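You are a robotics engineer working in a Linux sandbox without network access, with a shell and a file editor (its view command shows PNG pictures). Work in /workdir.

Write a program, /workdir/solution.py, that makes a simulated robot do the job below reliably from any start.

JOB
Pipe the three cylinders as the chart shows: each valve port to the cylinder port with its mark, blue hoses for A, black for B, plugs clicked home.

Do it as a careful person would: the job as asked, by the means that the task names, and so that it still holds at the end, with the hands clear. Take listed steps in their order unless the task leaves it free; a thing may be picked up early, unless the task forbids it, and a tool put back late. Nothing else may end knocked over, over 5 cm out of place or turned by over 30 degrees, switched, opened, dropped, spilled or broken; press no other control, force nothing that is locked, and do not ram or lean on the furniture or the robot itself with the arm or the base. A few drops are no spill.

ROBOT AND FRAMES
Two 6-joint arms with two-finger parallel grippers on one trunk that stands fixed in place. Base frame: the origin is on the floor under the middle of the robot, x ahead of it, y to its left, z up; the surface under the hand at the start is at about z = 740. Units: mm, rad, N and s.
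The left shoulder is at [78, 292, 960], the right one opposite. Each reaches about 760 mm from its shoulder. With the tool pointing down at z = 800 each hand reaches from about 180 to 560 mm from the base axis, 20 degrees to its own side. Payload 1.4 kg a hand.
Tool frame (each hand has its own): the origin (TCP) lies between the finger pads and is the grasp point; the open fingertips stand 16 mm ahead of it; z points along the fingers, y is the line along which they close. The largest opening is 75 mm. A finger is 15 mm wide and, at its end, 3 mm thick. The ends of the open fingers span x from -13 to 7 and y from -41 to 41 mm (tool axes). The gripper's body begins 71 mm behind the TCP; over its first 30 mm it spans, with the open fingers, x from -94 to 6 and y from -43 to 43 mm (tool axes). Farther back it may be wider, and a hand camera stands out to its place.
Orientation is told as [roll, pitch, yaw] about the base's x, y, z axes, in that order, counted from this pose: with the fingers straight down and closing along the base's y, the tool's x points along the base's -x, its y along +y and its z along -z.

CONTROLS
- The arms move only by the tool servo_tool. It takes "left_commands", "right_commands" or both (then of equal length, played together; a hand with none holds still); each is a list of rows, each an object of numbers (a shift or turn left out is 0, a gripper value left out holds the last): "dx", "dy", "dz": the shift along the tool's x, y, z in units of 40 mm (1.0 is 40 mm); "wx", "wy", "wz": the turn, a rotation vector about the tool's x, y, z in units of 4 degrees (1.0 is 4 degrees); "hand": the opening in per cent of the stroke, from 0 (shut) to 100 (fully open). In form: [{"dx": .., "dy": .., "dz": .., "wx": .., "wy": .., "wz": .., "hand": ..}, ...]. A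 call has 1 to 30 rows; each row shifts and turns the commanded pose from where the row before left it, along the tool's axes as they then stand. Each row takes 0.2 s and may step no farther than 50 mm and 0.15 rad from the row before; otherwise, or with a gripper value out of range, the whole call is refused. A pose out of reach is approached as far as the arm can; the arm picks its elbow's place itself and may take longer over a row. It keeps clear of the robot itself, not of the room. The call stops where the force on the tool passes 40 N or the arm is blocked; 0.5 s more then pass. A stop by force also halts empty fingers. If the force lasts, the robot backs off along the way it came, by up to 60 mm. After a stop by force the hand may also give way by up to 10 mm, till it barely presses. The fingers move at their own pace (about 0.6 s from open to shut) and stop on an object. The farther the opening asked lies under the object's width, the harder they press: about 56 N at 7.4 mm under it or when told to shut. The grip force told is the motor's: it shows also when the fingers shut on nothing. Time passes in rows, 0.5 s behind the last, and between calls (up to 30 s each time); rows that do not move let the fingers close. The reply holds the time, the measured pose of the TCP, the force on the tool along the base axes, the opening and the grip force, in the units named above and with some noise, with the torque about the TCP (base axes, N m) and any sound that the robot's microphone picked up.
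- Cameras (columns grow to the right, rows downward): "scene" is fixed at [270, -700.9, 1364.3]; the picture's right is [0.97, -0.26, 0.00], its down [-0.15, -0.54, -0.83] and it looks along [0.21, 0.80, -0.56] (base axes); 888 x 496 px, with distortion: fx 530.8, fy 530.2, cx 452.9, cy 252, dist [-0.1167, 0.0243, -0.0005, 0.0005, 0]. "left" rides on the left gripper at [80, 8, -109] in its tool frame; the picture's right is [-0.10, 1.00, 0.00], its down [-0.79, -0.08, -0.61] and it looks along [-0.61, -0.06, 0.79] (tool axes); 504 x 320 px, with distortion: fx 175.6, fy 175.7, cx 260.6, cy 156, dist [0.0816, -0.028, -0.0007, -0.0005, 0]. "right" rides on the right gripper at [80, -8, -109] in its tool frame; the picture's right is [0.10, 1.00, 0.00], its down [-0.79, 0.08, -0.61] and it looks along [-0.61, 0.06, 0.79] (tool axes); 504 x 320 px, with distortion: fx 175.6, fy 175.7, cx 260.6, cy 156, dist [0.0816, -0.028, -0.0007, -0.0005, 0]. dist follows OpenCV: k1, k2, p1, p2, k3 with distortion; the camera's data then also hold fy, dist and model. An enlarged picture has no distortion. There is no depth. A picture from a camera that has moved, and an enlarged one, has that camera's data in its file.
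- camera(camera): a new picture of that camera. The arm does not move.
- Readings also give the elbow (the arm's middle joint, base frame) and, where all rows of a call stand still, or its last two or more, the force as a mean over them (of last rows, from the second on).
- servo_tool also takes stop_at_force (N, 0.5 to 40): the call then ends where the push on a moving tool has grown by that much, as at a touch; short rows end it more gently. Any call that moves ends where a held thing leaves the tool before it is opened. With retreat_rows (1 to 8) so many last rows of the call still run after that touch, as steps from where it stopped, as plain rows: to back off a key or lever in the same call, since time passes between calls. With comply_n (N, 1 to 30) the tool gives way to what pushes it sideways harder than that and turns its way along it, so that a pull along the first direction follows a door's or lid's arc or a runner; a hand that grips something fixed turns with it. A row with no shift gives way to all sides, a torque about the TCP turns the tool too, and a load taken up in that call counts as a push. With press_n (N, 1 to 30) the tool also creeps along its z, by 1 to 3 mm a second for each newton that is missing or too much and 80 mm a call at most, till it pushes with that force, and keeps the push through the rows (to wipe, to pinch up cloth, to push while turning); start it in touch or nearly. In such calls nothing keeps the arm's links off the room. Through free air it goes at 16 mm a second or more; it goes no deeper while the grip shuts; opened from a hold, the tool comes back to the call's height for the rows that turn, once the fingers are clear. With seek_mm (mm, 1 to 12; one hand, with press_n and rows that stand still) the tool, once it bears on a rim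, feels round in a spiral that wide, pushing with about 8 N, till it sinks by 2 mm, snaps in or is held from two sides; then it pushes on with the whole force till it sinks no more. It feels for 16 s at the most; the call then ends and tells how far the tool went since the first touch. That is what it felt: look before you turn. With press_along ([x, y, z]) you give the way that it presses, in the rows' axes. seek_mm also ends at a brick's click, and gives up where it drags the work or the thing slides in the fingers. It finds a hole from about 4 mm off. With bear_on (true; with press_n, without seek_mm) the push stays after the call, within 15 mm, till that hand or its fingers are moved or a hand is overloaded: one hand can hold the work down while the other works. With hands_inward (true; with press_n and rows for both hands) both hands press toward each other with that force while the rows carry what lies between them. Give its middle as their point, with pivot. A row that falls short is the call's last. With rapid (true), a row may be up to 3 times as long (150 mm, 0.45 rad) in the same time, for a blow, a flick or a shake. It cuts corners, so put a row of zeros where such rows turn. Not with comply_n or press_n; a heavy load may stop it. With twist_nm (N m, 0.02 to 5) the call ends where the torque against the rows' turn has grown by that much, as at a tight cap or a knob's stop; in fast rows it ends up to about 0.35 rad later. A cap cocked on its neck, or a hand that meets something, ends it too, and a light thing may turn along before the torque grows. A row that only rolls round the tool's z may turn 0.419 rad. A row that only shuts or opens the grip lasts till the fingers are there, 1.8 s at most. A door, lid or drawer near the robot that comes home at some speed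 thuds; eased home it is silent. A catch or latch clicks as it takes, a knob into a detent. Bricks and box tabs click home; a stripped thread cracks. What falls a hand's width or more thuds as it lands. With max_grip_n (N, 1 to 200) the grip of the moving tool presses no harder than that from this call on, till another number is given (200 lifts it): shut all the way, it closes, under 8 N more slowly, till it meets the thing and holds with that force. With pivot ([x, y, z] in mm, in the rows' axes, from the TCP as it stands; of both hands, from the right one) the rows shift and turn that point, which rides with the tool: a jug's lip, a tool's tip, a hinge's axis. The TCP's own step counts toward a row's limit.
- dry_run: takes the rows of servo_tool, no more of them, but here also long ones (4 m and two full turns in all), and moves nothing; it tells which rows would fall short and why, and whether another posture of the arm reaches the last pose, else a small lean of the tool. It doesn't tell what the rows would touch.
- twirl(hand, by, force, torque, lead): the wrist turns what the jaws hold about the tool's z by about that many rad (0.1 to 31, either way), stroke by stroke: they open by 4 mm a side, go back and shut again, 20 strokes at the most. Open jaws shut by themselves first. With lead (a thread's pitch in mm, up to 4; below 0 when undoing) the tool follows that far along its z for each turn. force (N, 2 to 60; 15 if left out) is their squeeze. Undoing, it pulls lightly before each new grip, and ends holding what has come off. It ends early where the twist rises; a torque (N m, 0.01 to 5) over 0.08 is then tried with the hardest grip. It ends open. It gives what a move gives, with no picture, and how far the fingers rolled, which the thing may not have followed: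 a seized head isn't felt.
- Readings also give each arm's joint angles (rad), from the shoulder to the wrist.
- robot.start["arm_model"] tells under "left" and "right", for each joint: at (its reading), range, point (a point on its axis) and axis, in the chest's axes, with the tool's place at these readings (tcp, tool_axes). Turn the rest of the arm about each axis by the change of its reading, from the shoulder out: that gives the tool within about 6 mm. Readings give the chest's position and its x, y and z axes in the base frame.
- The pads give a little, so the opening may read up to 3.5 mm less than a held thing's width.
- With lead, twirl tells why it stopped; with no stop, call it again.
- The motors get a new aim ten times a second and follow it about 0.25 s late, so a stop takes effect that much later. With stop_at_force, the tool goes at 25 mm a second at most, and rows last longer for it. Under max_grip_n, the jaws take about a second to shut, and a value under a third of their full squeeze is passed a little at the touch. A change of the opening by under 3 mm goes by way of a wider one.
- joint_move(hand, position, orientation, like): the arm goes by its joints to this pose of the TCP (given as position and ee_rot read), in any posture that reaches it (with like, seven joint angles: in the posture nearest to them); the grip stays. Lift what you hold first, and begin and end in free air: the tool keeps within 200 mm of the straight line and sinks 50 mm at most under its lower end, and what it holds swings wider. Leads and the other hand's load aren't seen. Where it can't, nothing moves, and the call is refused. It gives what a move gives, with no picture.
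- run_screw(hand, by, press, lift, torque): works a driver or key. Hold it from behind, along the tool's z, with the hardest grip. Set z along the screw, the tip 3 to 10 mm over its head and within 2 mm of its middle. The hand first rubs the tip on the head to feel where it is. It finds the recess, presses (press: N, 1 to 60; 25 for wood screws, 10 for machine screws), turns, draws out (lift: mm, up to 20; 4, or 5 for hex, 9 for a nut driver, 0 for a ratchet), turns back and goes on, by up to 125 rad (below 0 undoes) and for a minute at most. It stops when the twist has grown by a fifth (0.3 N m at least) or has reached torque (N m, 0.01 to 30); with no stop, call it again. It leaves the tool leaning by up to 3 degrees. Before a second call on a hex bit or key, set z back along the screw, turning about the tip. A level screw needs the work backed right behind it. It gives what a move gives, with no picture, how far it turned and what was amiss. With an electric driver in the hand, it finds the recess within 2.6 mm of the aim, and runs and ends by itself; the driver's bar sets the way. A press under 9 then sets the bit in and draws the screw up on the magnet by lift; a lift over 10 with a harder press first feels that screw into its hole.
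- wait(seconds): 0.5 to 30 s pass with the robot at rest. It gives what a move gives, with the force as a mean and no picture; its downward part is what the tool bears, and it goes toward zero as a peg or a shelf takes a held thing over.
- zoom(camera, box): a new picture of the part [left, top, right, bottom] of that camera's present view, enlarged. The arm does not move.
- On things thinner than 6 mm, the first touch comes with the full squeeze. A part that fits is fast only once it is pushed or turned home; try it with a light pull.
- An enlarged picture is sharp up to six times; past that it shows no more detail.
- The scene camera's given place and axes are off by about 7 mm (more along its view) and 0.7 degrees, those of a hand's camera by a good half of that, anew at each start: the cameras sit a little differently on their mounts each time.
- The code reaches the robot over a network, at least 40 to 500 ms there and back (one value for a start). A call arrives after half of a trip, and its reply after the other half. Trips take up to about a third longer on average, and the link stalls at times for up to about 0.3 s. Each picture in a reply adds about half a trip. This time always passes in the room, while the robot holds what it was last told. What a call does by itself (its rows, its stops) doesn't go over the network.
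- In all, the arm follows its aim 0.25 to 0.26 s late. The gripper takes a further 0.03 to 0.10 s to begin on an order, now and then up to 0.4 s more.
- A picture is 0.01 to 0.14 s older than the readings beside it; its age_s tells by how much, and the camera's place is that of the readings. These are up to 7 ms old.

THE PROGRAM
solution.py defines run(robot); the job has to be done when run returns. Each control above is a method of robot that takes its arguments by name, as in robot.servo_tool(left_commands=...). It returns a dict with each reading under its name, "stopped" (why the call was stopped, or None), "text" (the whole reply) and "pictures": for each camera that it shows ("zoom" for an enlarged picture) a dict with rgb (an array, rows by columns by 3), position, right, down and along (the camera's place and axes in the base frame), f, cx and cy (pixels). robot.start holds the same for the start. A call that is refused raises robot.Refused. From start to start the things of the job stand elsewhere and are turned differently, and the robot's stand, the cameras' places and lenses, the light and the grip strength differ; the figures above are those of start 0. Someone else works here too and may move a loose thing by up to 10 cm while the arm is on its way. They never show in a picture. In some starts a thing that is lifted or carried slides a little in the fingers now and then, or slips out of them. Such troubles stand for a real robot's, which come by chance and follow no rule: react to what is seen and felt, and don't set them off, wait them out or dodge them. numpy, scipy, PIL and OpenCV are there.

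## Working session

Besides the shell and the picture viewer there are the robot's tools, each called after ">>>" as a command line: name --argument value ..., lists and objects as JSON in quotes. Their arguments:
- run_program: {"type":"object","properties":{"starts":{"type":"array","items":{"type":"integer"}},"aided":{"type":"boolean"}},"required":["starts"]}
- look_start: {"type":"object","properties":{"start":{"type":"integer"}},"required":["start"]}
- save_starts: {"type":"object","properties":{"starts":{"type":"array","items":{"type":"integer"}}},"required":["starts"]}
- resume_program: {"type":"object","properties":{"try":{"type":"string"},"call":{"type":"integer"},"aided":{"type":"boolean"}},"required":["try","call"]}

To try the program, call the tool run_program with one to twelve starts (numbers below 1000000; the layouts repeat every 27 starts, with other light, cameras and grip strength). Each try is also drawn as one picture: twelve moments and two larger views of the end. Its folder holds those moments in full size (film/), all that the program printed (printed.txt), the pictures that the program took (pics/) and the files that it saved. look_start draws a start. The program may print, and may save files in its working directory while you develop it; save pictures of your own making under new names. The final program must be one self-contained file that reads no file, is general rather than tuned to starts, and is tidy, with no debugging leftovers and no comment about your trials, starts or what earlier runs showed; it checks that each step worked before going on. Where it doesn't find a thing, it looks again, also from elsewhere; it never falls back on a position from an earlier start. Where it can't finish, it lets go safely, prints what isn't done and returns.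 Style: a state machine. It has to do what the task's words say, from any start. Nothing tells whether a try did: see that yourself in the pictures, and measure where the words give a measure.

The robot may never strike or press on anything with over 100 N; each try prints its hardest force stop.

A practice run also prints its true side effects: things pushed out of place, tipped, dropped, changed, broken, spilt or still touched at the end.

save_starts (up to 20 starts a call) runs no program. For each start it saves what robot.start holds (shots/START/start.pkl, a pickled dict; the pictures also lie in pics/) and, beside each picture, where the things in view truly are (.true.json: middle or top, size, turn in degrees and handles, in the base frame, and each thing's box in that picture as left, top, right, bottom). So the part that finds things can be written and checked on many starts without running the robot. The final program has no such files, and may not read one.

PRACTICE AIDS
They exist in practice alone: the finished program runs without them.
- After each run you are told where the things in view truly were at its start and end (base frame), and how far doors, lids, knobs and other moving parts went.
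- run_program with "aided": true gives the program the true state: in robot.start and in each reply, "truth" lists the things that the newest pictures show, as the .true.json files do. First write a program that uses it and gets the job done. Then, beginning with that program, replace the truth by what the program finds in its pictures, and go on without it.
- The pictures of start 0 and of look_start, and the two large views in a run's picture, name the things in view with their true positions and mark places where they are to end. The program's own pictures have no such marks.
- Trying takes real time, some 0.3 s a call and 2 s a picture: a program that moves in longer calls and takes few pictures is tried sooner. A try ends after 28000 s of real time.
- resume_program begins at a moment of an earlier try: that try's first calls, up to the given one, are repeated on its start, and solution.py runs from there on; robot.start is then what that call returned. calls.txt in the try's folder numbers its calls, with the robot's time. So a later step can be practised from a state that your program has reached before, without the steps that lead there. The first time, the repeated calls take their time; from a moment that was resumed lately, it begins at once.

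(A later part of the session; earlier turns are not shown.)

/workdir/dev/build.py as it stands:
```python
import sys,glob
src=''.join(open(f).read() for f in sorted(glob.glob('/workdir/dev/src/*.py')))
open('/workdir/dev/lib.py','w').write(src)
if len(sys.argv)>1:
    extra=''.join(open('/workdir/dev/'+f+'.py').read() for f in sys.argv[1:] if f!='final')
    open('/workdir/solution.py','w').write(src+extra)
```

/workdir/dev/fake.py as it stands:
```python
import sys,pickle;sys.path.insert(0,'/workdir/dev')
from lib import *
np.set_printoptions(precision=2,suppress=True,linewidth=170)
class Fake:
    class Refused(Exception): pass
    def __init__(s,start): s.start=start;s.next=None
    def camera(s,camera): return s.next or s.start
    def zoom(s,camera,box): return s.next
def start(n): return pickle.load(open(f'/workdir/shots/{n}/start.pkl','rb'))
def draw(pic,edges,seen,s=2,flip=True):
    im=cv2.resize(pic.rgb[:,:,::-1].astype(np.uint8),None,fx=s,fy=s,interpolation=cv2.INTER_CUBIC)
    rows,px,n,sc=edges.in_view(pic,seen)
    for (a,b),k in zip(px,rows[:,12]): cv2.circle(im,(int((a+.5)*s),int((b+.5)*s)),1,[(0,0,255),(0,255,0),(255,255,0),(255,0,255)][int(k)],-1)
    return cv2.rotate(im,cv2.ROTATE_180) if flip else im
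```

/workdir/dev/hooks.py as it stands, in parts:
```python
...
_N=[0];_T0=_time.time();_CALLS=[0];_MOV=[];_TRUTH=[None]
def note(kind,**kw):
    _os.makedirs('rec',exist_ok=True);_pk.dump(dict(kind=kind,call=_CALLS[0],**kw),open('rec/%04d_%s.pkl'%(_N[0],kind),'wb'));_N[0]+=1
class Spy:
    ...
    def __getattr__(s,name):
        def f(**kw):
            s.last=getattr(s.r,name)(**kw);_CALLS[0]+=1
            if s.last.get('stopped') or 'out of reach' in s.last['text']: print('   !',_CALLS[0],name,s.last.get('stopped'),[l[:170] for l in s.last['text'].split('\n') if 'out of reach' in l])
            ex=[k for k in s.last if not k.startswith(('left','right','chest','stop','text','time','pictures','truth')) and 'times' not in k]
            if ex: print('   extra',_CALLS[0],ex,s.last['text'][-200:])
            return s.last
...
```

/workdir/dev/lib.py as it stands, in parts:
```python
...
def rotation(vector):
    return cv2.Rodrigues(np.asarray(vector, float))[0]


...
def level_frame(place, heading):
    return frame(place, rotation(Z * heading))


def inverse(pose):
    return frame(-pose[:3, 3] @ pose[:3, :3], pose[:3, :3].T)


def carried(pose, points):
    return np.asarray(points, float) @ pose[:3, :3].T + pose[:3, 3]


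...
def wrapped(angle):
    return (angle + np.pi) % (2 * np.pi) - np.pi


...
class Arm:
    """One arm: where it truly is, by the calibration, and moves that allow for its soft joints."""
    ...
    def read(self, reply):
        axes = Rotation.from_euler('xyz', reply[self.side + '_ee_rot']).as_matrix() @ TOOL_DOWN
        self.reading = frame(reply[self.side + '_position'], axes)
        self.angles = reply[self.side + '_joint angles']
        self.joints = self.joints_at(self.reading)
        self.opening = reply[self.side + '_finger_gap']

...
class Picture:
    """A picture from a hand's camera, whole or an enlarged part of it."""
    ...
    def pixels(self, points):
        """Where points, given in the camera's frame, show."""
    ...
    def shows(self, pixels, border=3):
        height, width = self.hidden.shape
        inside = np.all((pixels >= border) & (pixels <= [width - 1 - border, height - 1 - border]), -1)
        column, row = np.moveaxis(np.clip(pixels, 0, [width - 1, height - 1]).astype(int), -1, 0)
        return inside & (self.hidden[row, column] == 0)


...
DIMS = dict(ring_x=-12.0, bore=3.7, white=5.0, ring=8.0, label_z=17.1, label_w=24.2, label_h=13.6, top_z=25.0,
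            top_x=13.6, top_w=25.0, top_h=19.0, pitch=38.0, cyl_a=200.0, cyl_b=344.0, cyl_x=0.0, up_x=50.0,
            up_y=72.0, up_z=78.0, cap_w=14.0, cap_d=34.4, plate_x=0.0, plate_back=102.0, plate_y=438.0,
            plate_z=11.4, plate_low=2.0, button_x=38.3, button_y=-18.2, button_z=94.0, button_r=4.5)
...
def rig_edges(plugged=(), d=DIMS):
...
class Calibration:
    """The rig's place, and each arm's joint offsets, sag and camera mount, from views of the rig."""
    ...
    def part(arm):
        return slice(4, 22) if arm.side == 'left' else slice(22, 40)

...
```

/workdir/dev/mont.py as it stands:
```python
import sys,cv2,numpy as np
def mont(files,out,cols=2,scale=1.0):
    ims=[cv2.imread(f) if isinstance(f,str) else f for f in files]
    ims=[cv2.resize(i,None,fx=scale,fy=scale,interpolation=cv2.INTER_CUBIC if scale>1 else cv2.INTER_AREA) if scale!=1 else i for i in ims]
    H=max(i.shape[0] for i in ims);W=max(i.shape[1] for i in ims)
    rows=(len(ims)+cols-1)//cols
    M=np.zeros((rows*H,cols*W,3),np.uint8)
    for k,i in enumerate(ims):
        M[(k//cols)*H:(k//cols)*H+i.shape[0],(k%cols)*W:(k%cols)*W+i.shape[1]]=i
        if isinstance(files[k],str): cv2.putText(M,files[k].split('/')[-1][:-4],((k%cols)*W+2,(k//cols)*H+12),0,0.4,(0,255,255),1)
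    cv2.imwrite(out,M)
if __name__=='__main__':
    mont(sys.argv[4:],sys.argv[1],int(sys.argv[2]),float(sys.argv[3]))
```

>>> run_program --starts '[4]' --aided true

```text
start 4: the program ran to its end; ended at 70 s after 50 calls; force stops 0; side effects: none; picture: runs/015_start4/film.png
truly, at the start (base frame, mm): blue air hose middle [254.0, -239.0, 743.0]; blue hose plug middle [247.0, -11.0, 748.0], turned 2.0 degrees; blue hose plug middle [260.0, -468.0, 748.0], turned -178.0 degrees; black air hose middle [283.0, -55.0, 743.0]; black hose plug middle [319.0, 170.0, 748.0], turned -9.0 degrees; black hose plug middle [230.0, -277.0, 748.0], turned 159.0 degrees; blue air hose middle [431.0, -264.0, 743.0]; blue hose plug middle [439.0, -36.0, 748.0], turned -2.0 degrees; blue hose plug middle [423.0, -492.0, 748.0], turned 178.0 degrees; black air hose middle [360.0, -108.0, 744.0]; black hose plug middle [373.0, 111.0, 748.0], turned -23.0 degrees; black hose plug middle [362.0, -328.0, 748.0], turned 161.0 degrees; blue air hose middle [359.0, -201.0, 743.0]; blue hose plug middle [385.0, 23.0, 748.0], turned 7.0 degrees; blue hose plug middle [334.0, -427.0, 748.0], turned 178.0 degrees; black air hose middle [424.0, -50.0, 743.0]
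truly, at the end (base frame, mm): blue air hose middle [254.0, -239.0, 743.0]; blue hose plug middle [247.0, -11.0, 748.0], turned 2.0 degrees; blue hose plug middle [260.0, -468.0, 748.0], turned -178.0 degrees; black air hose middle [283.0, -55.0, 743.0]; black hose plug middle [319.0, 170.0, 748.0], turned -9.0 degrees; black hose plug middle [230.0, -277.0, 748.0], turned 159.0 degrees; blue air hose middle [431.0, -264.0, 743.0]; blue hose plug middle [439.0, -36.0, 748.0], turned -2.0 degrees; blue hose plug middle [423.0, -492.0, 748.0], turned 178.0 degrees; black air hose middle [360.0, -108.0, 744.0]; black hose plug middle [373.0, 111.0, 748.0], turned -23.0 degrees; black hose plug middle [362.0, -328.0, 748.0], turned 161.0 degrees; blue air hose middle [359.0, -201.0, 743.0]; blue hose plug middle [385.0, 23.0, 748.0], turned 7.0 degrees; blue hose plug middle [334.0, -427.0, 748.0], turned 178.0 degrees; black air hose middle [424.0, -50.0, 743.0]
(-90, -90, 240) [ 0.5  1.  -0.9 -0.   0.1  0.1]
   extra 5 ['taken'] taken
   loc [1, 2] right (845, 0.83) [  9.9 135.8  -2.5   2.3  -3.6  -0.2]
(-90, -280, 150) [-0.6  0.3 -2.1 -0.   0.6  0.1]
   extra 8 ['taken'] taken
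   loc [4, 5] right (410, 0.79) [-2.9  1.3  0.1 -0.4 -0.3  0.3]
(-130, -300, 160) [-2.2  0.8 -2.   0.2  0.1  0.1]
   extra 11 ['taken'] taken
   loc [7, 8] right (145, 0.81) [ 3.3  7.9  0.2  0.2 -0.2 -0.3]
(-150, -80, 170) [-1.2 -0.3 -1.3 -0.   0.5 -0.3]
   extra 14 ['taken'] taken
   loc [10, 11] right (564, 0.81) [-2.3 -1.6  1.  -0.4 -0.6 -0.4]
(-60, -50, 130) [-0.4 -0.2  1.6  0.1 -0.2 -0. ]
   extra 17 ['taken'] taken
   loc [13, 14] right (625, 0.84) [-1.6 -2.2  0.7 -0.1  0.1  0. ]
(0, -72, 215) [-0.2  0.8 -0.1  0.1 -0.3  0.1]
   extra 20 ['taken'] taken
   loc [16, 17] right (588, 0.68) [-1.7  0.2 -0.6  0.  -0.6  0.2]
(-30, -72, 160) [-0.3 -1.9 -1.2 -0.2  0.1 -0.1]
   extra 23 ['taken'] taken
   loc [19, 20] right (481, 0.83) [ 0.1  0.1  0.9 -0.2  0.   0.1]
   extra 27 ['taken'] taken
   loc [22, 23, 24, 25, 26, 27] right (745, 0.83) [ 2.3  2.1  0.8 -0.   0.1 -0.2]
unreach (-90, 90, 240)
(-90, 280, 150) [ 0.5 -0.1  0.4 -0.2  0.2  0.3]
   extra 35 ['taken'] taken
   loc [29, 30] left (470, 0.79) [14.   6.6  2.6  0.4  1.  -1.3]
(-130, 300, 160) [-1.3 -1.4 -0.   0.1  0.5 -0.5]
   extra 38 ['taken'] taken
   loc [32, 33] left (147, 0.78) [ 3.2 -4.6 -0.6  0.2  0.2  1.1]
(-150, 80, 170) [-0.9  2.1  1.8  0.2 -0.3 -0.3]
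   extra 41 ['taken'] taken
   loc [35, 36] left (575, 0.79) [-2.9 -0.4  0.3  0.4 -0.7  0.1]
(-60, 50, 130) [ 2.2  0.3  2.5 -0.5  0.   0.3]
   extra 44 ['taken'] taken
   loc [38, 39] left (669, 0.81) [-1.9 -1.3  0.   0.2  0.1 -0.4]
unreach (0, 72, 215)
(-30, 72, 160) [ 1.4  1.9 -7.2  0.5  0.6  0.2]
   extra 47 ['taken'] taken
   loc [41, 42] left (531, 0.82) [-0.4 -1.2 -0.7  0.3  0.  -0.3]
[ 478.1 -137.7  739.2] 1.8361752022308506 65.63123273849487
[ 1.6 -1.3  0.4 -4.6 -0.3 -0.1] [ 0.   0.9  0.7 -0.5  6.6 -0. ] [ 5.5  0.2 -4. ] [ 0.2  0.3 -0. ] [0.3 0.9 1.  0.9 0.8 0.8] [-0.1 -0.1 -0.1  0.1  0.1 -0.2]
[-1.7 -0.5 -0.2  0.3 -0.8 -1.5] [0.  0.7 0.2 3.1 4.3 0. ] [-0.1 -0.1 -1.2] [-0.4  0.1  0.1] [0.3 1.2 1.  0.8 0.8 0.6] [-0.  -0.3 -0.  -0.1  0.1  0. ]
```

```bash
cd /workdir/dev; python3 - <<'EOF'
s=open('hooks.py').read()
s=s.replace("'pictures','truth'))","'pictures','truth','taken'))")
s=s.replace("def note(kind","_print=print\ndef print(*a,**k):\n    with open('dev.txt','a') as f: _print(*a,file=f)\ndef note(kind")
open('hooks.py','w').write(s)
EOF
python3 build.py hooks r1
```

```text
(no output)
```

>>> run_program --starts '[1,2,13,22]' --aided true

```text
start 1: the program ran to its end; ended at 85 s after 56 calls; force stops 0; side effects: none; picture: runs/016_start1/film.png
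truly, at the start (base frame, mm): blue air hose middle [255.0, -138.0, 743.0]; blue hose plug middle [257.0, 90.0, 748.0], turned -1.0 degrees; blue hose plug middle [253.0, -367.0, 748.0], turned 179.0 degrees; black air hose middle [286.0, 19.0, 743.0]; black hose plug middle [274.0, 248.0, 748.0], turned 3.0 degrees; black hose plug middle [298.0, -209.0, 748.0], turned -177.0 degrees; blue air hose middle [346.0, -244.0, 743.0]; blue hose plug middle [336.0, -16.0, 748.0], turned 3.0 degrees; blue hose plug middle [357.0, -472.0, 748.0], turned -177.0 degrees; black air hose middle [369.0, -47.0, 743.0]; black hose plug middle [380.0, 181.0, 748.0], turned -3.0 degrees; black hose plug middle [359.0, -275.0, 748.0], turned 179.0 degrees; blue air hose middle [438.0, -198.0, 743.0]; blue hose plug middle [440.0, 30.0, 748.0], turned 0.0 degrees; blue hose plug middle [437.0, -427.0, 748.0], turned 180.0 degrees; black air hose middle [421.0, -83.0, 743.0]
truly, at the end (base frame, mm): blue air hose middle [255.0, -138.0, 743.0]; blue hose plug middle [253.0, -367.0, 748.0], turned 179.0 degrees; black air hose middle [286.0, 19.0, 743.0]; black hose plug middle [274.0, 248.0, 748.0], turned 3.0 degrees; black hose plug middle [298.0, -209.0, 748.0], turned -177.0 degrees; blue air hose middle [346.0, -244.0, 743.0]; blue hose plug middle [336.0, -16.0, 748.0], turned 3.0 degrees; blue hose plug middle [357.0, -472.0, 748.0], turned -177.0 degrees; black air hose middle [369.0, -47.0, 743.0]; black hose plug middle [380.0, 181.0, 748.0], turned -3.0 degrees; black hose plug middle [359.0, -275.0, 748.0], turned 179.0 degrees; blue air hose middle [438.0, -198.0, 743.0]; blue hose plug middle [440.0, 30.0, 748.0], turned 0.0 degrees; blue hose plug middle [437.0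, -427.0, 748.0], turned 180.0 degrees; black air hose middle [421.0, -83.0, 743.0]; black hose plug middle [421.0, 145.0, 748.0], turned 2.0 degrees

start 2: the program ran to its end; ended at 106 s after 56 calls; force stops 0; side effects: none; picture: runs/016_start2/film.png
truly, at the start (base frame, mm): blue air hose middle [276.0, -170.0, 743.0]; blue hose plug middle [261.0, 58.0, 748.0], turned 4.0 degrees; blue hose plug middle [290.0, -398.0, 748.0], turned -176.0 degrees; black air hose middle [292.0, -39.0, 743.0]; black hose plug middle [286.0, 190.0, 748.0], turned 1.0 degrees; black hose plug middle [297.0, -267.0, 748.0], turned -179.0 degrees; blue air hose middle [344.0, -187.0, 743.0]; blue hose plug middle [335.0, 41.0, 748.0], turned 2.0 degrees; blue hose plug middle [352.0, -415.0, 748.0], turned -178.0 degrees; black air hose middle [371.0, -27.0, 743.0]; black hose plug middle [374.0, 202.0, 748.0], turned -1.0 degrees; black hose plug middle [369.0, -255.0, 748.0], turned 179.0 degrees; blue air hose middle [391.0, -176.0, 743.0]; blue hose plug middle [391.0, 52.0, 748.0], turned 0.0 degrees; blue hose plug middle [392.0, -405.0, 748.0], turned -180.0 degrees; black air hose middle [423.0, -17.0, 743.0]
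truly, at the end (base frame, mm): blue air hose middle [276.0, -170.0, 743.0]; blue hose plug middle [261.0, 58.0, 748.0], turned 4.0 degrees; blue hose plug middle [290.0, -398.0, 748.0], turned -176.0 degrees; black air hose middle [292.0, -39.0, 743.0]; black hose plug middle [286.0, 190.0, 748.0], turned 1.0 degrees; black hose plug middle [297.0, -267.0, 748.0], turned -179.0 degrees; blue air hose middle [344.0, -187.0, 743.0]; blue hose plug middle [335.0, 41.0, 748.0], turned 2.0 degrees; blue hose plug middle [352.0, -415.0, 748.0], turned -178.0 degrees; black air hose middle [371.0, -27.0, 743.0]; black hose plug middle [374.0, 202.0, 748.0], turned -1.0 degrees; black hose plug middle [369.0, -255.0, 748.0], turned 179.0 degrees; blue air hose middle [391.0, -176.0, 743.0]; blue hose plug middle [391.0, 52.0, 748.0], turned 0.0 degrees; blue hose plug middle [392.0, -405.0, 748.0], turned -180.0 degrees; black air hose middle [423.0, -17.0, 743.0]

start 13: the program ran to its end; ended at 84 s after 53 calls; force stops 0; side effects: none; picture: runs/016_start13/film.png
truly, at the start (base frame, mm): blue air hose middle [307.0, -191.0, 743.0]; blue hose plug middle [300.0, 38.0, 748.0], turned 2.0 degrees; blue hose plug middle [315.0, -419.0, 748.0], turned -178.0 degrees; black air hose middle [486.0, 23.0, 743.0]; black hose plug middle [479.0, 252.0, 748.0], turned 2.0 degrees; black hose plug middle [493.0, -205.0, 748.0], turned -178.0 degrees; blue air hose middle [386.0, -204.0, 743.0]; blue hose plug middle [381.0, 25.0, 748.0], turned 1.0 degrees; blue hose plug middle [391.0, -432.0, 748.0], turned -179.0 degrees; black air hose middle [401.0, -24.0, 743.0]; black hose plug middle [394.0, 204.0, 748.0], turned 3.0 degrees; black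 hose plug middle [409.0, -252.0, 748.0], turned -175.0 degrees; blue air hose middle [395.0, -132.0, 743.0]; blue hose plug middle [390.0, 96.0, 748.0], turned 4.0 degrees; blue hose plug middle [399.0, -361.0, 748.0], turned -178.0 degrees; black air hose middle [455.0, -75.0, 743.0]
truly, at the end (base frame, mm): blue air hose middle [307.0, -191.0, 743.0]; blue hose plug middle [300.0, 38.0, 748.0], turned 2.0 degrees; blue hose plug middle [315.0, -419.0, 748.0], turned -178.0 degrees; black air hose middle [486.0, 23.0, 743.0]; black hose plug middle [479.0, 252.0, 748.0], turned 2.0 degrees; black hose plug middle [493.0, -205.0, 748.0], turned -178.0 degrees; blue air hose middle [386.0, -204.0, 743.0]; blue hose plug middle [381.0, 25.0, 748.0], turned 1.0 degrees; blue hose plug middle [391.0, -432.0, 748.0], turned -179.0 degrees; black air hose middle [401.0, -24.0, 743.0]; black hose plug middle [394.0, 204.0, 748.0], turned 3.0 degrees; black hose plug middle [409.0, -252.0, 748.0], turned -175.0 degrees; blue air hose middle [395.0, -132.0, 743.0]; blue hose plug middle [390.0, 96.0, 748.0], turned 4.0 degrees; blue hose plug middle [399.0, -361.0, 748.0], turned -178.0 degrees; black air hose middle [455.0, -75.0, 743.0]

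start 22: the program ran to its end; ended at 102 s after 56 calls; force stops 0; side effects: none; picture: runs/016_start22/film.png
truly, at the start (base frame, mm): blue air hose middle [254.0, -144.0, 743.0]; blue hose plug middle [262.0, 84.0, 748.0], turned -2.0 degrees; blue hose plug middle [246.0, -373.0, 748.0], turned 178.0 degrees; black air hose middle [294.0, -61.0, 743.0]; black hose plug middle [288.0, 167.0, 748.0], turned 1.0 degrees; black hose plug middle [299.0, -290.0, 748.0], turned -179.0 degrees; blue air hose middle [342.0, -124.0, 743.0]; blue hose plug middle [331.0, 104.0, 748.0], turned 1.0 degrees; blue hose plug middle [354.0, -352.0, 748.0], turned -177.0 degrees; black air hose middle [384.0, 30.0, 743.0]; black hose plug middle [407.0, 258.0, 748.0], turned -6.0 degrees; black hose plug middle [361.0, -197.0, 748.0], turned 174.0 degrees; blue air hose middle [388.0, -151.0, 744.0]; blue hose plug middle [341.0, 68.0, 755.0], turned 29.0 degrees; blue hose plug middle [396.0, -379.0, 748.0], turned -178.0 degrees; black air hose middle [423.0, -70.0, 743.0]
truly, at the end (base frame, mm): blue air hose middle [254.0, -144.0, 743.0]; blue hose plug middle [262.0, 84.0, 748.0], turned -2.0 degrees; blue hose plug middle [246.0, -373.0, 748.0], turned 178.0 degrees; black air hose middle [294.0, -61.0, 743.0]; black hose plug middle [288.0, 167.0, 748.0], turned 1.0 degrees; black hose plug middle [299.0, -290.0, 748.0], turned -179.0 degrees; blue air hose middle [342.0, -124.0, 743.0]; blue hose plug middle [331.0, 104.0, 748.0], turned 1.0 degrees; blue hose plug middle [354.0, -352.0, 748.0], turned -177.0 degrees; black air hose middle [384.0, 30.0, 743.0]; black hose plug middle [407.0, 258.0, 748.0], turned -6.0 degrees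; black hose plug middle [361.0, -197.0, 748.0], turned 174.0 degrees; blue air hose middle [388.0, -151.0, 744.0]; blue hose plug middle [341.0, 68.0, 755.0], turned 29.0 degrees; blue hose plug middle [396.0, -379.0, 748.0], turned -178.0 degrees; black air hose middle [423.0, -70.0, 743.0]
```

```bash
cd /workdir; for d in runs/01[6-9]*; do echo $d; grep loc $d/dev.txt | cut -c7- | awk '{printf "%s ", $0; print ""}' | cut -c1-90 | awk 'NR<=2||/None/'; tail -3 $d/dev.txt; done
```

```text
runs/016_start1
 [1, 2] right (626, 0.81) [39.3 61.6  2.4 -3.6 10.5  2. ] 
 [4, 5] right (398, 0.77) [ 8.3 11.8 -2.   0.2  2.   0.4] 
[ 433.  -115.9  745.1] -3.2471937273322693 85.68319058418274
[-3.1 -1.1  0.8  9.4 -2.3 -1.3] [0.  0.6 1.2 3.5 2.7 0. ] [0.1 3.5 5.4] [-0.   0.2 -0.2] [0.5 0.9 1.  0.9 0.7 0.7] [-0.1  0.1 -0.2 -0.  -0.1 -0.2]
[ 3.5 -1.7  0.1  1.7  0.8 -2.3] [0.  0.9 1.2 5.  4.  0. ] [ 0.2 -2.5 -1. ] [ 0.2 -0.1  0.2] [0.4 1.2 1.  0.8 0.8 0.6] [ 0.  -0.2 -0.2 -0.   0.1  0.1]
runs/016_start13
 [1, 2] right (762, 0.84) [-25.2  79.1   0.1  -0.1  -1.9   0.8] 
 [4, 5] right (430, 0.82) [-2.8 -1.6  1.6  0.4 -0.6  0.5] 
[ 522.8 -100.6  739.1] -0.10556550538245282 84.6598892211914
[-0.  -0.6  0.2 -2.1 -0.  -1.1] [ 0.   0.4  0.6  0.7  2.  -0. ] [-4.4 -1.  -1.1] [ 0.5 -0.2  0. ] [0.5 0.9 1.1 1.  0.7 0.7] [-0.1 -0.3 -0.   0.1  0.  -0.1]
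[ 0.6 -1.  -0.4 -1.5  1.   0.7] [ 0.   0.8  0.5  2.8  7.1 -0. ] [ 0.6 -2.2  0.3] [-0.1  0.5  0.1] [0.2 1.1 1.2 0.9 0.7 0.4] [ 0.1 -0.3 -0.2 -0.1  0.2  0.2]
runs/016_start2
 [1, 2] right (769, 0.85) [22.6 77.7  1.3  0.3  1.4  1.4] 
 [4, 5] right (412, 0.82) [-3.5  2.5 -1.3  0.2 -0.3  0.3] 
[ 463.8 -105.5  742.2] -0.9533786819327298 92.96097588539124
[-1.1 -0.9  0.2  0.9 -1.6 -1.1] [ 0.   0.6  0.2  3.   3.  -0. ] [ 1.6  3.3 -1.6] [ 0.1 -0.1 -0.2] [0.3 1.1 1.2 0.7 0.6 0.7] [ 0.1 -0.1 -0.2 -0.  -0.   0. ]
[ 1.3 -0.2 -0.2 -1.5  1.2  0.5] [0.  0.3 0.7 2.  3.4 0. ] [-0.9  0.4  2.1] [-0.1  0.  -0. ] [0.5 1.2 0.9 1.  0.7 0.7] [-0.  -0.2 -0.2 -0.   0.1  0. ]
runs/016_start22
 [1, 2] right (906, 0.86) [24.8 85.  -4.6 -1.3 -2.6  0.1] 
 [4, 5] right (412, 0.82) [ 3.3  1.7 -0.5  0.5  0.2  0.4] 
[467.1 -94.3 742. ] 1.2726995082654653 91.87257623672485
[ 1.9 -0.7 -0.3 -1.5  2.2 -0.4] [ 0.   0.2  0.4  2.7  3.3 -0. ] [-3.3  0.7  2.8] [ 0.2  0.2 -0. ] [0.5 0.9 0.9 0.7 0.8 0.8] [-0.  -0.2 -0.2  0.1  0.  -0.1]
[-1.7 -0.1 -0.3  1.4 -1.7  2.1] [0.  0.4 0.6 5.8 6.2 0. ] [ 3.1  2.  -2.5] [ 0.3  0.3 -0.2] [0.2 1.3 1.2 0.9 0.7 0.6] [ 0.  -0.1 -0.3  0.1  0.1 -0. ]
```

```bash
cd /workdir; cat runs/016_start1/dev.txt | cut -c1-100 | grep loc; cat >> dev/fake.py <<'EOF'
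import glob,os
class Run:
    def __init__(s,name):
        s.dir=sorted(glob.glob(f'/workdir/runs/{name}'))[0];s.files=sorted(glob.glob(s.dir+'/rec/*.pkl'))
        s.rb=Fake(s.get(0)['start']);s.C=Calibration();s.arms={h:Arm(s.rb,h,s.C) for h in('left','right')}
    def get(s,i): return pickle.load(open(s.files[i],'rb'))
    def kind(s,k): return [i for i,f in enumerate(s.files) if f.endswith('_'+k+'.pkl')]
    def pic(s,i,values=True):
        r=s.get(i);a=s.arms[r['side']];d=dict(r['data']);d['rgb']=cv2.imdecode(d['rgb'],1)
        a.opening,a.angles=r['opening'],r['angles']
        if values: s.C.values,s.C.covariance=r['values'],r['cov']
        s.rb.next=dict(pictures={a.side:d,'zoom':d});p=Picture(a,r['box']);p.arm=a;p.no=i;p.truth=r['truth'];p.by=r['by'];a.joints=p.joints;return p
from mont import mont
EOF
cd dev; python3 - <<'EOF'
from fake import *
R=Run('016_start1');E=rig_edges();ims=[]
for i in R.kind('loc')[:2]:
    l=R.get(i)
    for n in l['nos']: ims.append(draw(R.pic(n),E,inverse(l['camera']),1.6))
mont(ims,'/workdir/v/a.png',2)
EOF
```

```text
   loc [1, 2] right (626, 0.81) [39.3 61.6  2.4 -3.6 10.5  2. ]
   loc [4, 5] right (398, 0.77) [ 8.3 11.8 -2.   0.2  2.   0.4]
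   loc [7, 8] right (145, 0.74) [-0.4  1.2 -0.7 -0.5  0.3 -0.2]
   loc [10, 11] right (530, 0.79) [-4.9  1.6  1.1  0.7 -0.1 -0.5]
   loc [13, 14] right (640, 0.8) [ 5.1  0.8 -0.3 -0.1  0.3  0. ]
   loc [16, 17] right (560, 0.71) [-1.8  0.2 -0.3  0.1 -0.3  0.3]
   loc [19, 20] right (455, 0.8) [ 1.1  0.9 -1.1 -0.1  0.3  0.1]
   loc [22, 23, 24, 25, 26, 27] right (920, 0.8) [ 0.1  0.   1.4  0.1  0.3 -0.1]
   loc [29, 30] left (677, 0.77) [-37.    7.7   2.6   2.7   0.7  -3.1]
   loc [32, 33] left (458, 0.79) [ 0.1  2.3  3.6 -0.3 -0.5 -0.4]
   loc [35, 36] left (151, 0.76) [ 3.7  1.5  0.1  0.1 -0.2  0.4]
   loc [38, 39] left (561, 0.81) [-4.3  1.7  0.5  0.3 -0.5  0.2]
   loc [41, 42] left (657, 0.81) [-2.2  0.2 -0.4 -0.1 -0.1 -0.3]
   loc [44, 45] left (610, 0.7) [-2.9  1.2 -1.6 -0.3 -0.8 -0.2]
   loc [47, 48] left (525, 0.82) [ 0.8  1.3 -1.   0.1 -0.   0.1]
```

View /workdir/v/a.png

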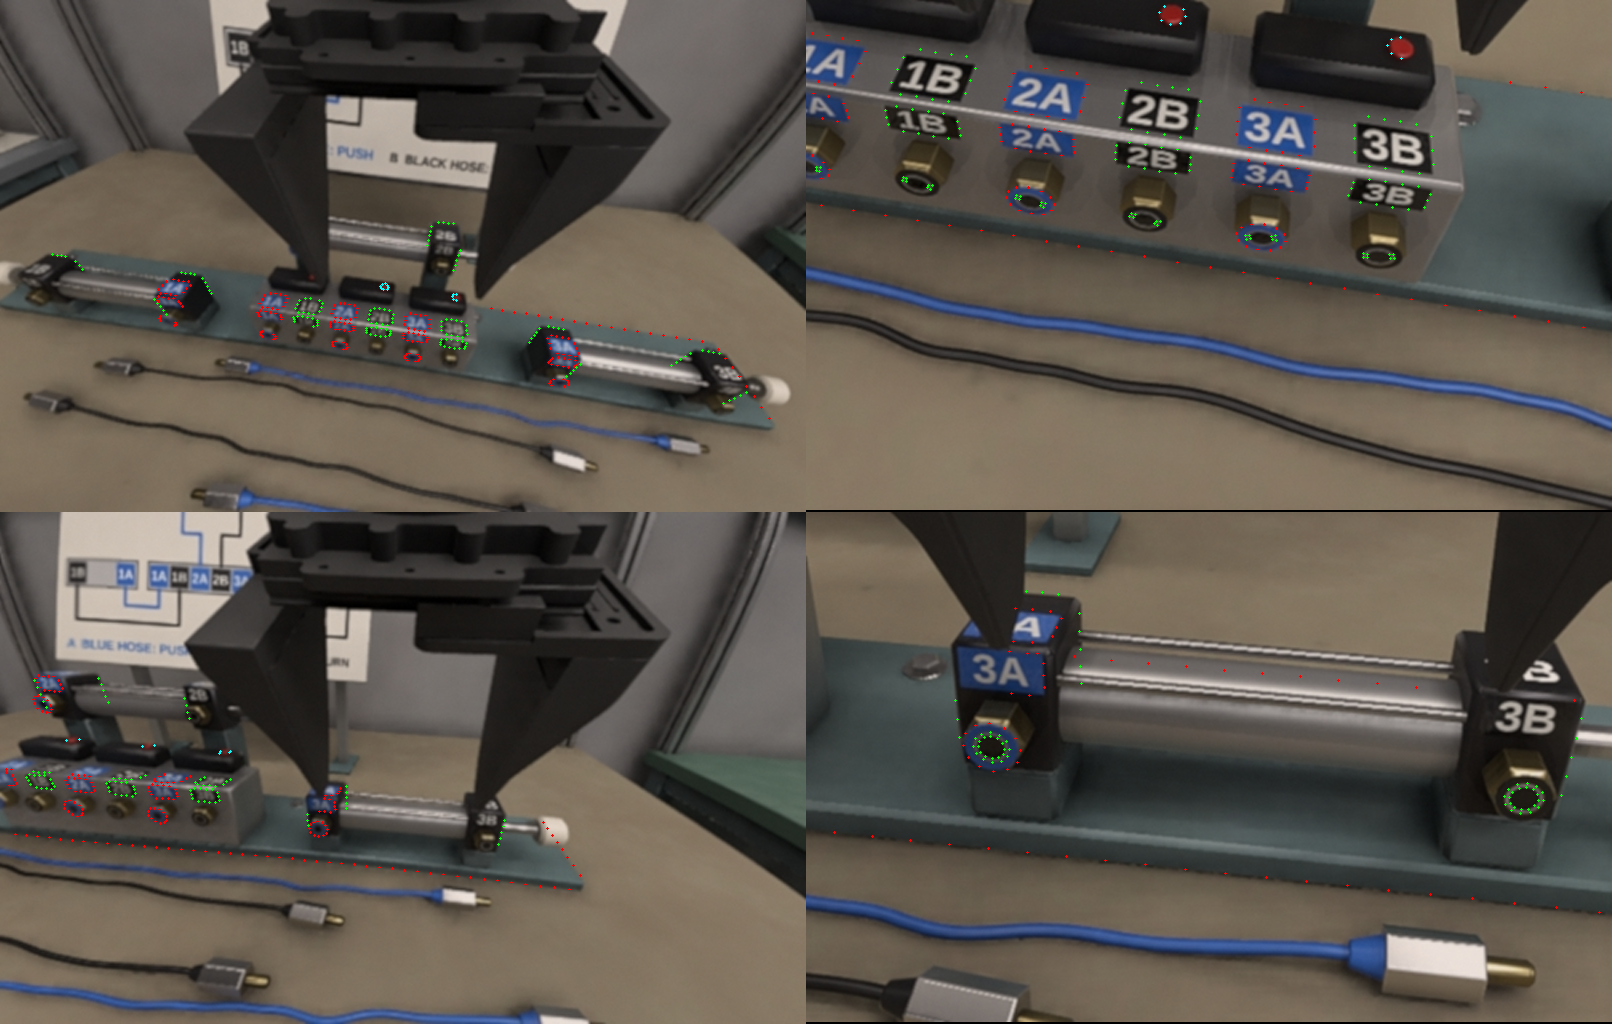

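```bash
cd /workdir/dev; cat > t9.py <<'EOF'
from fake import *
def mosaic(pics,cams,res=1.0):
    xs=np.arange(20,-320,-res);ys=np.arange(520,-520,-res);P=np.stack([*np.meshgrid(xs,ys,indexing='ij'),np.full((len(xs),len(ys)),7.5)],-1)
    out=np.zeros(P.shape,np.float32);done=np.zeros(P.shape[:2],bool)
    for p,c in zip(pics,cams):
        px=p.pixels(carried(inverse(c),P)).astype(np.float32);ok=p.shows(px,1)&~done
        out[ok]=cv2.remap(p.rgb,px,None,cv2.INTER_CUBIC)[ok];done|=ok
    return out
ims=[]
for n in('015_*','016_start1','016_start22'):
    R=Run(n);l=[R.get(i) for i in R.kind('loc')];l=[x for x in l if len(x['nos'])>2][0]
    ps=[R.pic(i) for i in l['nos'][1:]+l['nos'][:1]]
    ims.append(np.clip(mosaic(ps,[l['camera']]*6),0,255).astype(np.uint8)[:,:,::-1])
mont(ims,'/workdir/v/a.png',1,1.3)
EOF
python3 t9.py
```

```text
(no output)
```

View /workdir/v/a.png

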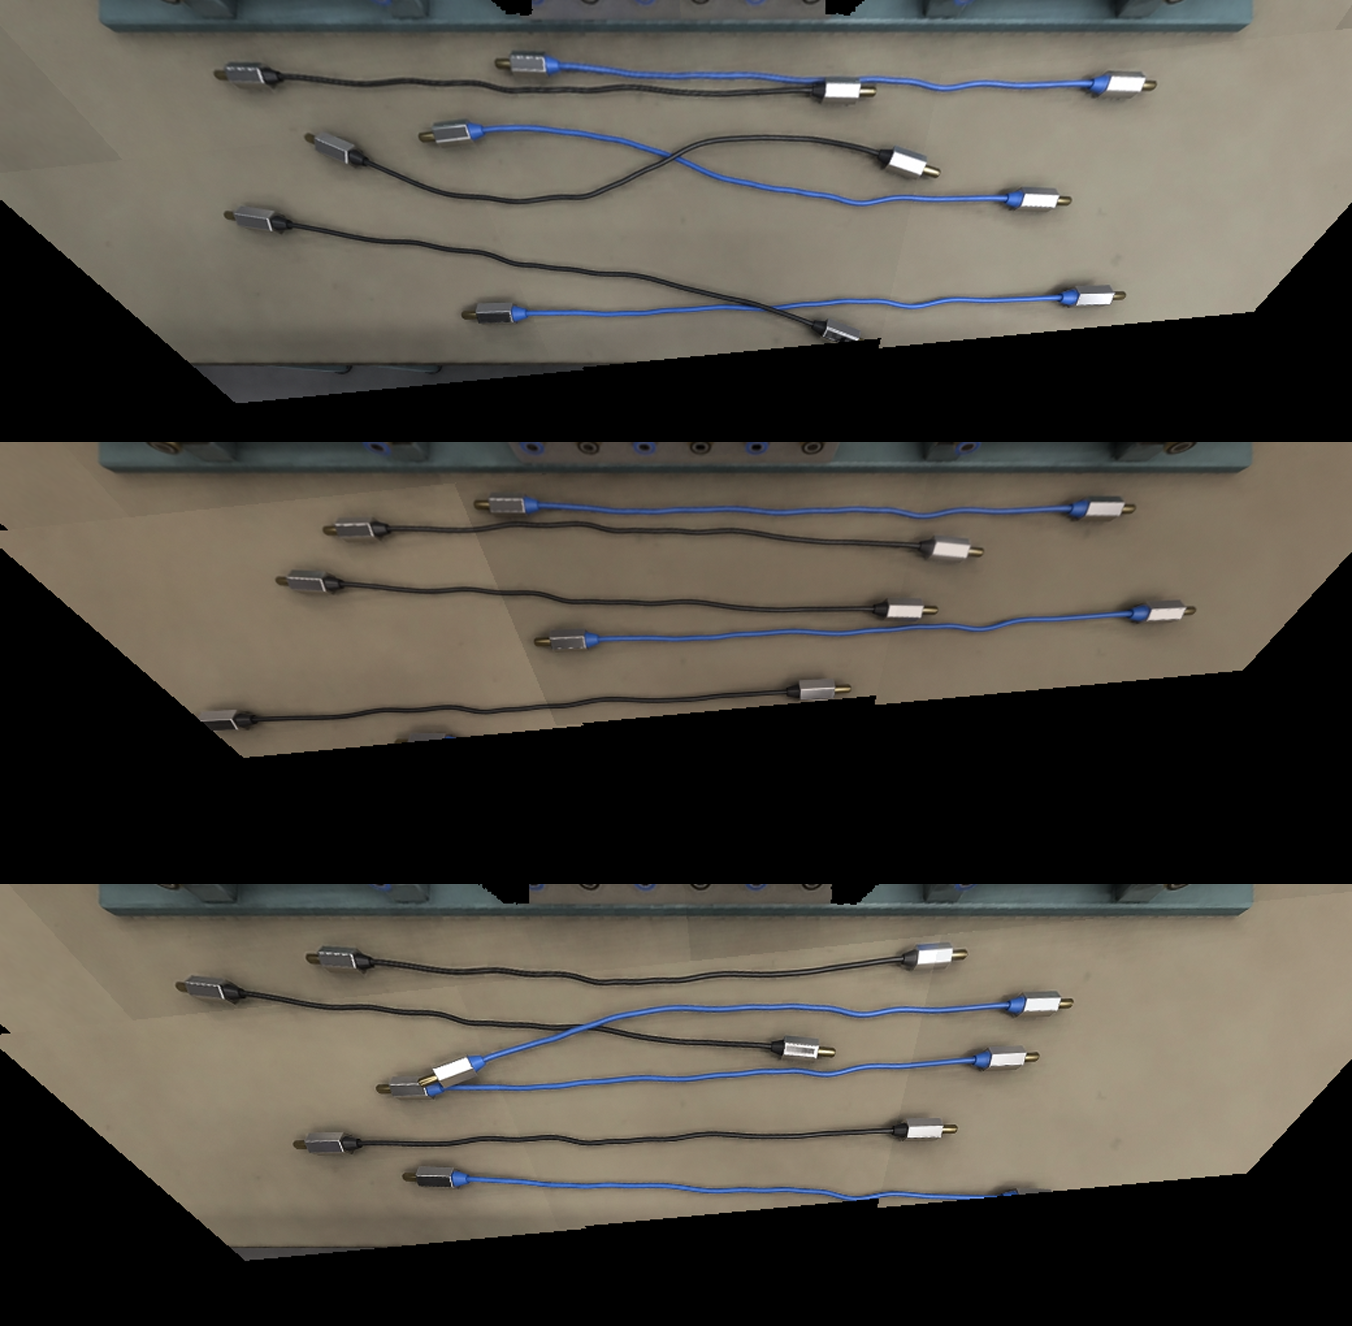

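```bash
cd /workdir/dev; cat > src/e_table.py <<'EOF'
# ---------------------------------------------------------------- the table: plugs and hoses

PLUG_HEIGHT = 7.5
STEM_TIP = 27.0
BOOT_END = 22.0
HOSE_LENGTH = 410.0
COLOURS = {'A': 'blue', 'B': 'black'}


@dataclass(eq=False)
class Plug:
    """A loose plug: the middle of its hexagon on the table, and the way its stem points."""
    colour: str
    place: np.ndarray
    heading: float
    score: float = 0.0

    def pose(self):
        return level_frame([*self.place, PLUG_HEIGHT], self.heading)

    def point(self, along):
        return self.place + along * np.array([np.cos(self.heading), np.sin(self.heading)])


def patch(along, across):
    return np.array([(x, y) for x in along for y in across], float)


def ramp(values, low, high):
    return np.clip((values - low) / (high - low), 0, 1)


class TableMap:
    """The table from above, a millimetre a pixel, sorted by colour into layers.
    Where several pictures show a spot, the first one counts."""

    PARTS = (('hose', 2.0, patch((-20, -18, -16, -14.5), (-3.5, 0, 3.5))),
             ('hose', 1.0, patch((-31, -28, -25), (-1, 1))),
             ('steel', 2.0, patch((-10, -5, 0, 5, 10), (-6, -3, 0, 3, 6))),
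             ('brass', 1.5, patch((17, 20, 23), (-1.8, 0, 1.8))),
             ('table', 0.6, patch((20, 24, 28), (-7, 7))),
             ('table', 0.5, patch((-8, 0, 8), (-13, 13))),
             ('table', 0.5, patch((-30, -26), (-7, 7))),
             ('table', 0.5, patch((32, 35), (-2, 2))))

    def __init__(self, views, low, high):
        self.low, self.eye = np.array(low, float), views[0][1][:3, 3]
        xs, ys = np.meshgrid(np.arange(low[0], high[0]), np.arange(low[1], high[1]), indexing='ij')
        points = np.dstack([xs, ys, np.full(xs.shape, PLUG_HEIGHT)])
        bare = (xs < -3) | (np.abs(ys) > DIMS['plate_y'] + 5)
        colour, self.known = np.ones(points.shape, np.float32), np.zeros(xs.shape, bool)
        for picture, camera in views:
            local = carried(inverse(camera), points)
            pixels = picture.pixels(local).astype(np.float32)
            shown = picture.shows(pixels, 1) & bare & (local[..., 2] > 20)
            if shown.any():
                tile = cv2.remap(picture.rgb, pixels, None, cv2.INTER_LINEAR) + 8
                fresh = shown & ~self.known
                colour[fresh] = tile[fresh] / np.median(tile[shown], axis=0)
                self.known |= shown
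        small = np.clip(100 * colour[::2, ::2], 1, 255).astype(np.uint8)
        ground = cv2.resize(cv2.medianBlur(small, 31), xs.shape[::-1]).astype(np.float32) / 100
        red, green, blue = cv2.split(np.log(colour / ground))
        light, cold = (red + green) / 2, blue - red
        hose = ramp(cold, 0.45, 0.85)
        thing = np.maximum(ramp(np.abs(light), 0.15, 0.4), ramp(np.abs(cold), 0.07, 0.17))
        self.layers = {'blue': hose, 'black': ramp(-light, 0.5, 0.9) * (1 - hose), 'table': 1 - thing,
                       'steel': thing * (1 - hose) * ramp(cold, -0.2, -0.05) * (1 - 0.6 * ramp(-light, 1.0, 1.4)),
                       'brass': np.maximum(ramp(-cold, 0.03, 0.18), 0.35 * thing * (1 - ramp(cold, 0.0, 0.12)))}
        for name in self.layers:
            self.layers[name][~self.known] = 0.7 if name == 'table' else 0.15

    def sample(self, layer, places):
        layer = self.layers[layer] if isinstance(layer, str) else layer
        index = np.moveaxis(places - self.low, -1, 0)
        return map_coordinates(layer, index, order=1, mode='constant')

    def plug_scores(self, colour, poses):
        """How much the map looks like a plug at each (x, y, heading), from 0 to 1."""
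        along = np.c_[np.cos(poses[:, 2]), np.sin(poses[:, 2])][:, None]
        across = along[..., ::-1] * [-1, 1]
        total = 0.0
        for layer, weight, points in self.PARTS:
            places = poses[:, None, :2] + along * points[:, :1] + across * points[:, 1:]
            share = self.sample(colour if layer == 'hose' else layer, places).mean(1)
            floor = 0.3 if layer == 'table' else 0.05
            total = total + weight * np.log(floor + (1 - floor) * share)
        return np.exp(total / sum(part[1] for part in self.PARTS))

    def plugs(self, colour, random):
        """All that looks like a plug of this colour, the likeliest first."""
        boots = np.argwhere(cv2.blur(self.layers[colour], (7, 7))[::2, ::2] > 0.62) * 2 + self.low
        if not len(boots):
            return []
        headings = np.tile(np.arange(36) * np.pi / 18, len(boots))
        ways = np.c_[np.cos(headings), np.sin(headings)]
        poses = np.c_[np.repeat(boots, 36, axis=0) + 17 * ways, headings]
        brass = cv2.blur(self.layers['brass'], (5, 5))
        poses = poses[self.sample(brass, poses[:, :2] + 20 * ways) > 0.08]
        scores, found = self.plug_scores(colour, poses), []
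        while len(poses) and scores.max() > 0.25 and len(found) < 14:
            best = poses[scores.argmax()]
            for size in (2.0, 1.5, 1.0, 0.7):
                trials = best + random.normal(size=(150, 3)) * size * [1, 1, 0.05]
                best = trials[np.argsort(-self.plug_scores(colour, trials))[:10]].mean(0)
            apart = np.linalg.norm(poses[:, :2] - poses[scores.argmax(), :2], axis=1) > 11
            poses, scores = poses[apart], scores[apart]
            found.append(Plug(colour, best[:2], wrapped(best[2]), self.plug_scores(colour, best[None])[0]))
        return distinct(found)


def distinct(plugs):
    """The plugs, likeliest first, without those that share a likelier one's body or boot."""
    kept = []
    for plug in sorted(plugs, key=lambda plug: -plug.score):
        if all(np.linalg.norm(plug.place - other.place) > 12
               and np.linalg.norm(plug.point(-17) - other.point(-17)) > 9 for other in kept):
            kept.append(plug)
    return kept


EOF
python3 build.py; cat >> fake.py <<'EOF'
def mapimg(M,plugs=(),s=1.3,rgb=None):
    L=M.layers;im=np.dstack([L['blue']+L['steel']*.6+L['table']*.25,L['brass']+L['steel']*.6+L['table']*.25,L['black']+L['brass']+L['steel']*.6+L['table']*.25]) if rgb is None else rgb
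    im=np.ascontiguousarray(cv2.resize((np.clip(im,0,1)*255).astype(np.uint8)[::-1,::-1],None,fx=s,fy=s));H,W=M.known.shape
    M.f=f=lambda p:(int((W-.5-(p[1]-M.low[1]))*s),int((H-.5-(p[0]-M.low[0]))*s))
    for p in plugs: cv2.arrowedLine(im,f(p.point(-22)),f(p.point(27)),(0,255,0),1);cv2.putText(im,'%.2f'%p.score,f(p.place+[-22,0]),0,.45,(255,255,255) if p.colour=='black' else (255,255,0),1)
    return im
EOF
cat > t10.py <<'EOF'
from fake import *
import time
ims=[];OUT={}
for n in('015_*','016_start1','016_start22','016_start2','016_start13'):
    R=Run(n);l=[R.get(i) for i in R.kind('loc')];l=[x for x in l if len(x['nos'])>2][0]
    ps=[R.pic(i) for i in l['nos'][1:]+l['nos'][:1]];t=time.time()
    M=TableMap([(p,l['camera']) for p in ps],(-320,-520),(20,520));rnd=np.random.default_rng(0)
    P=distinct(M.plugs('blue',rnd)+M.plugs('black',rnd));print(n,np.round([p.score for p in P],2),'%.1fs'%(time.time()-t))
    ims.append(mapimg(M,P,1.2))
    T={tuple(x['centre']):x for i in R.kind('pic') for x in R.get(i)['truth'] if 'plug' in x['name']}
    T=np.array([[*x['centre'],np.radians(x['yaw']+90)] for x in T.values()]);D=np.array([p.point(2.5) for p in P if p.score>.5]);H=np.array([p.heading for p in P if p.score>.5])
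    best=None
    for dx in np.arange(440,540,10.):
      for dy in np.arange(-150,80,10.):
        for yaw in(-.06,-.03,0,.03,.06):
            Q=D@rotation(Z*yaw)[:2,:2].T+[dx,dy];d=np.linalg.norm(Q[:,None]-T[None,:,:2],axis=2);c=np.minimum(d.min(1),25).sum()
            if best is None or c<best[0]: best=(c,d.argmin(1),d.min(1)<25)
    _,j,ok=best;ok&=T[j,2]<750;a=D[ok];b=T[j[ok],:2];za=a@[1,1j];zb=b@[1,1j];k=np.vdot(za-za.mean(),zb-zb.mean())/np.vdot(za-za.mean(),za-za.mean());o=zb.mean()-k*za.mean()
    r=(k*za+o-zb);print('  true rig',np.round(o,1),'yaw %.2f scale %.4f'%(np.degrees(np.angle(k)),abs(k)),'rms',r.real.std().round(1),r.imag.std().round(1),'head',np.degrees(wrapped(H[ok]+np.angle(k)-T[j[ok],3])).round(0),'cal',R.get(R.kind('loc')[-1])['values'][:4])
    OUT[n]=(o,k)
pickle.dump(OUT,open('/workdir/v/rigtrue.pkl','wb'))
mont(ims[:3],'/workdir/v/a.png',1)
EOF
python3 t10.py
```

```text
015_* [0.96 0.95 0.93 0.93 0.91 0.89 0.89 0.87 0.87 0.8  0.74 0.72 0.6  0.57 0.56 0.56 0.52] 1.7s
  true rig (468.2-150j) yaw 0.12 scale 0.9955 rms 2.6 5.2 head [-1.  1. -0. -1.  1. -0.  2. -1.  1.  2. -9. 10.] cal [ 478.09 -137.7   739.24    0.03]
016_start1 [0.97 0.91 0.88 0.88 0.88 0.87 0.83 0.83 0.72 0.67 0.6  0.55 0.51 0.49] 1.2s
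  true rig (468.4-98.2j) yaw -0.03 scale 1.0065 rms 3.0 7.9 head [  -0.   -0.   -0.    1.    0.   -0.   -0.    4. -173.   -8.  -17.] cal [ 432.97 -115.88  745.12   -0.06]
016_start22 [0.99 0.93 0.92 0.91 0.9  0.88 0.87 0.83 0.82 0.79 0.71 0.58 0.55 0.54 0.5  0.5  0.47 0.44] 0.9s
  true rig (468.6-100.7j) yaw -0.03 scale 0.9973 rms 2.3 5.1 head [-0.  0. -0. -3. -0. -0. -1.  0.  8. -8.] cal [467.14 -94.26 741.99   0.02]
016_start2 [0.99 0.98 0.97 0.94 0.94 0.93 0.92 0.89 0.87 0.85 0.83 0.75 0.59 0.58 0.55 0.54 0.48] 1.0s
  true rig (468.6-99.2j) yaw -0.04 scale 0.9973 rms 2.1 6.8 head [-0.  0.  1.  1.  0. -0. -0. -0.  1.  0. 10.  9. -7.] cal [ 463.82 -105.54  742.2    -0.02]
016_start13 [0.98 0.91 0.9  0.89 0.88 0.86 0.84 0.81 0.81 0.74 0.73 0.73 0.72 0.71 0.69 0.63 0.63 0.6  0.58] 1.3s
  true rig (516.8-99.3j) yaw 0.21 scale 0.9919 rms 4.9 8.5 head [  -0.    1.   -0.    0.   -1.    1.    1.   -1.   -2.   25.   24. -174.   -8.] cal [ 522.78 -100.61  739.08   -0.  ]
```

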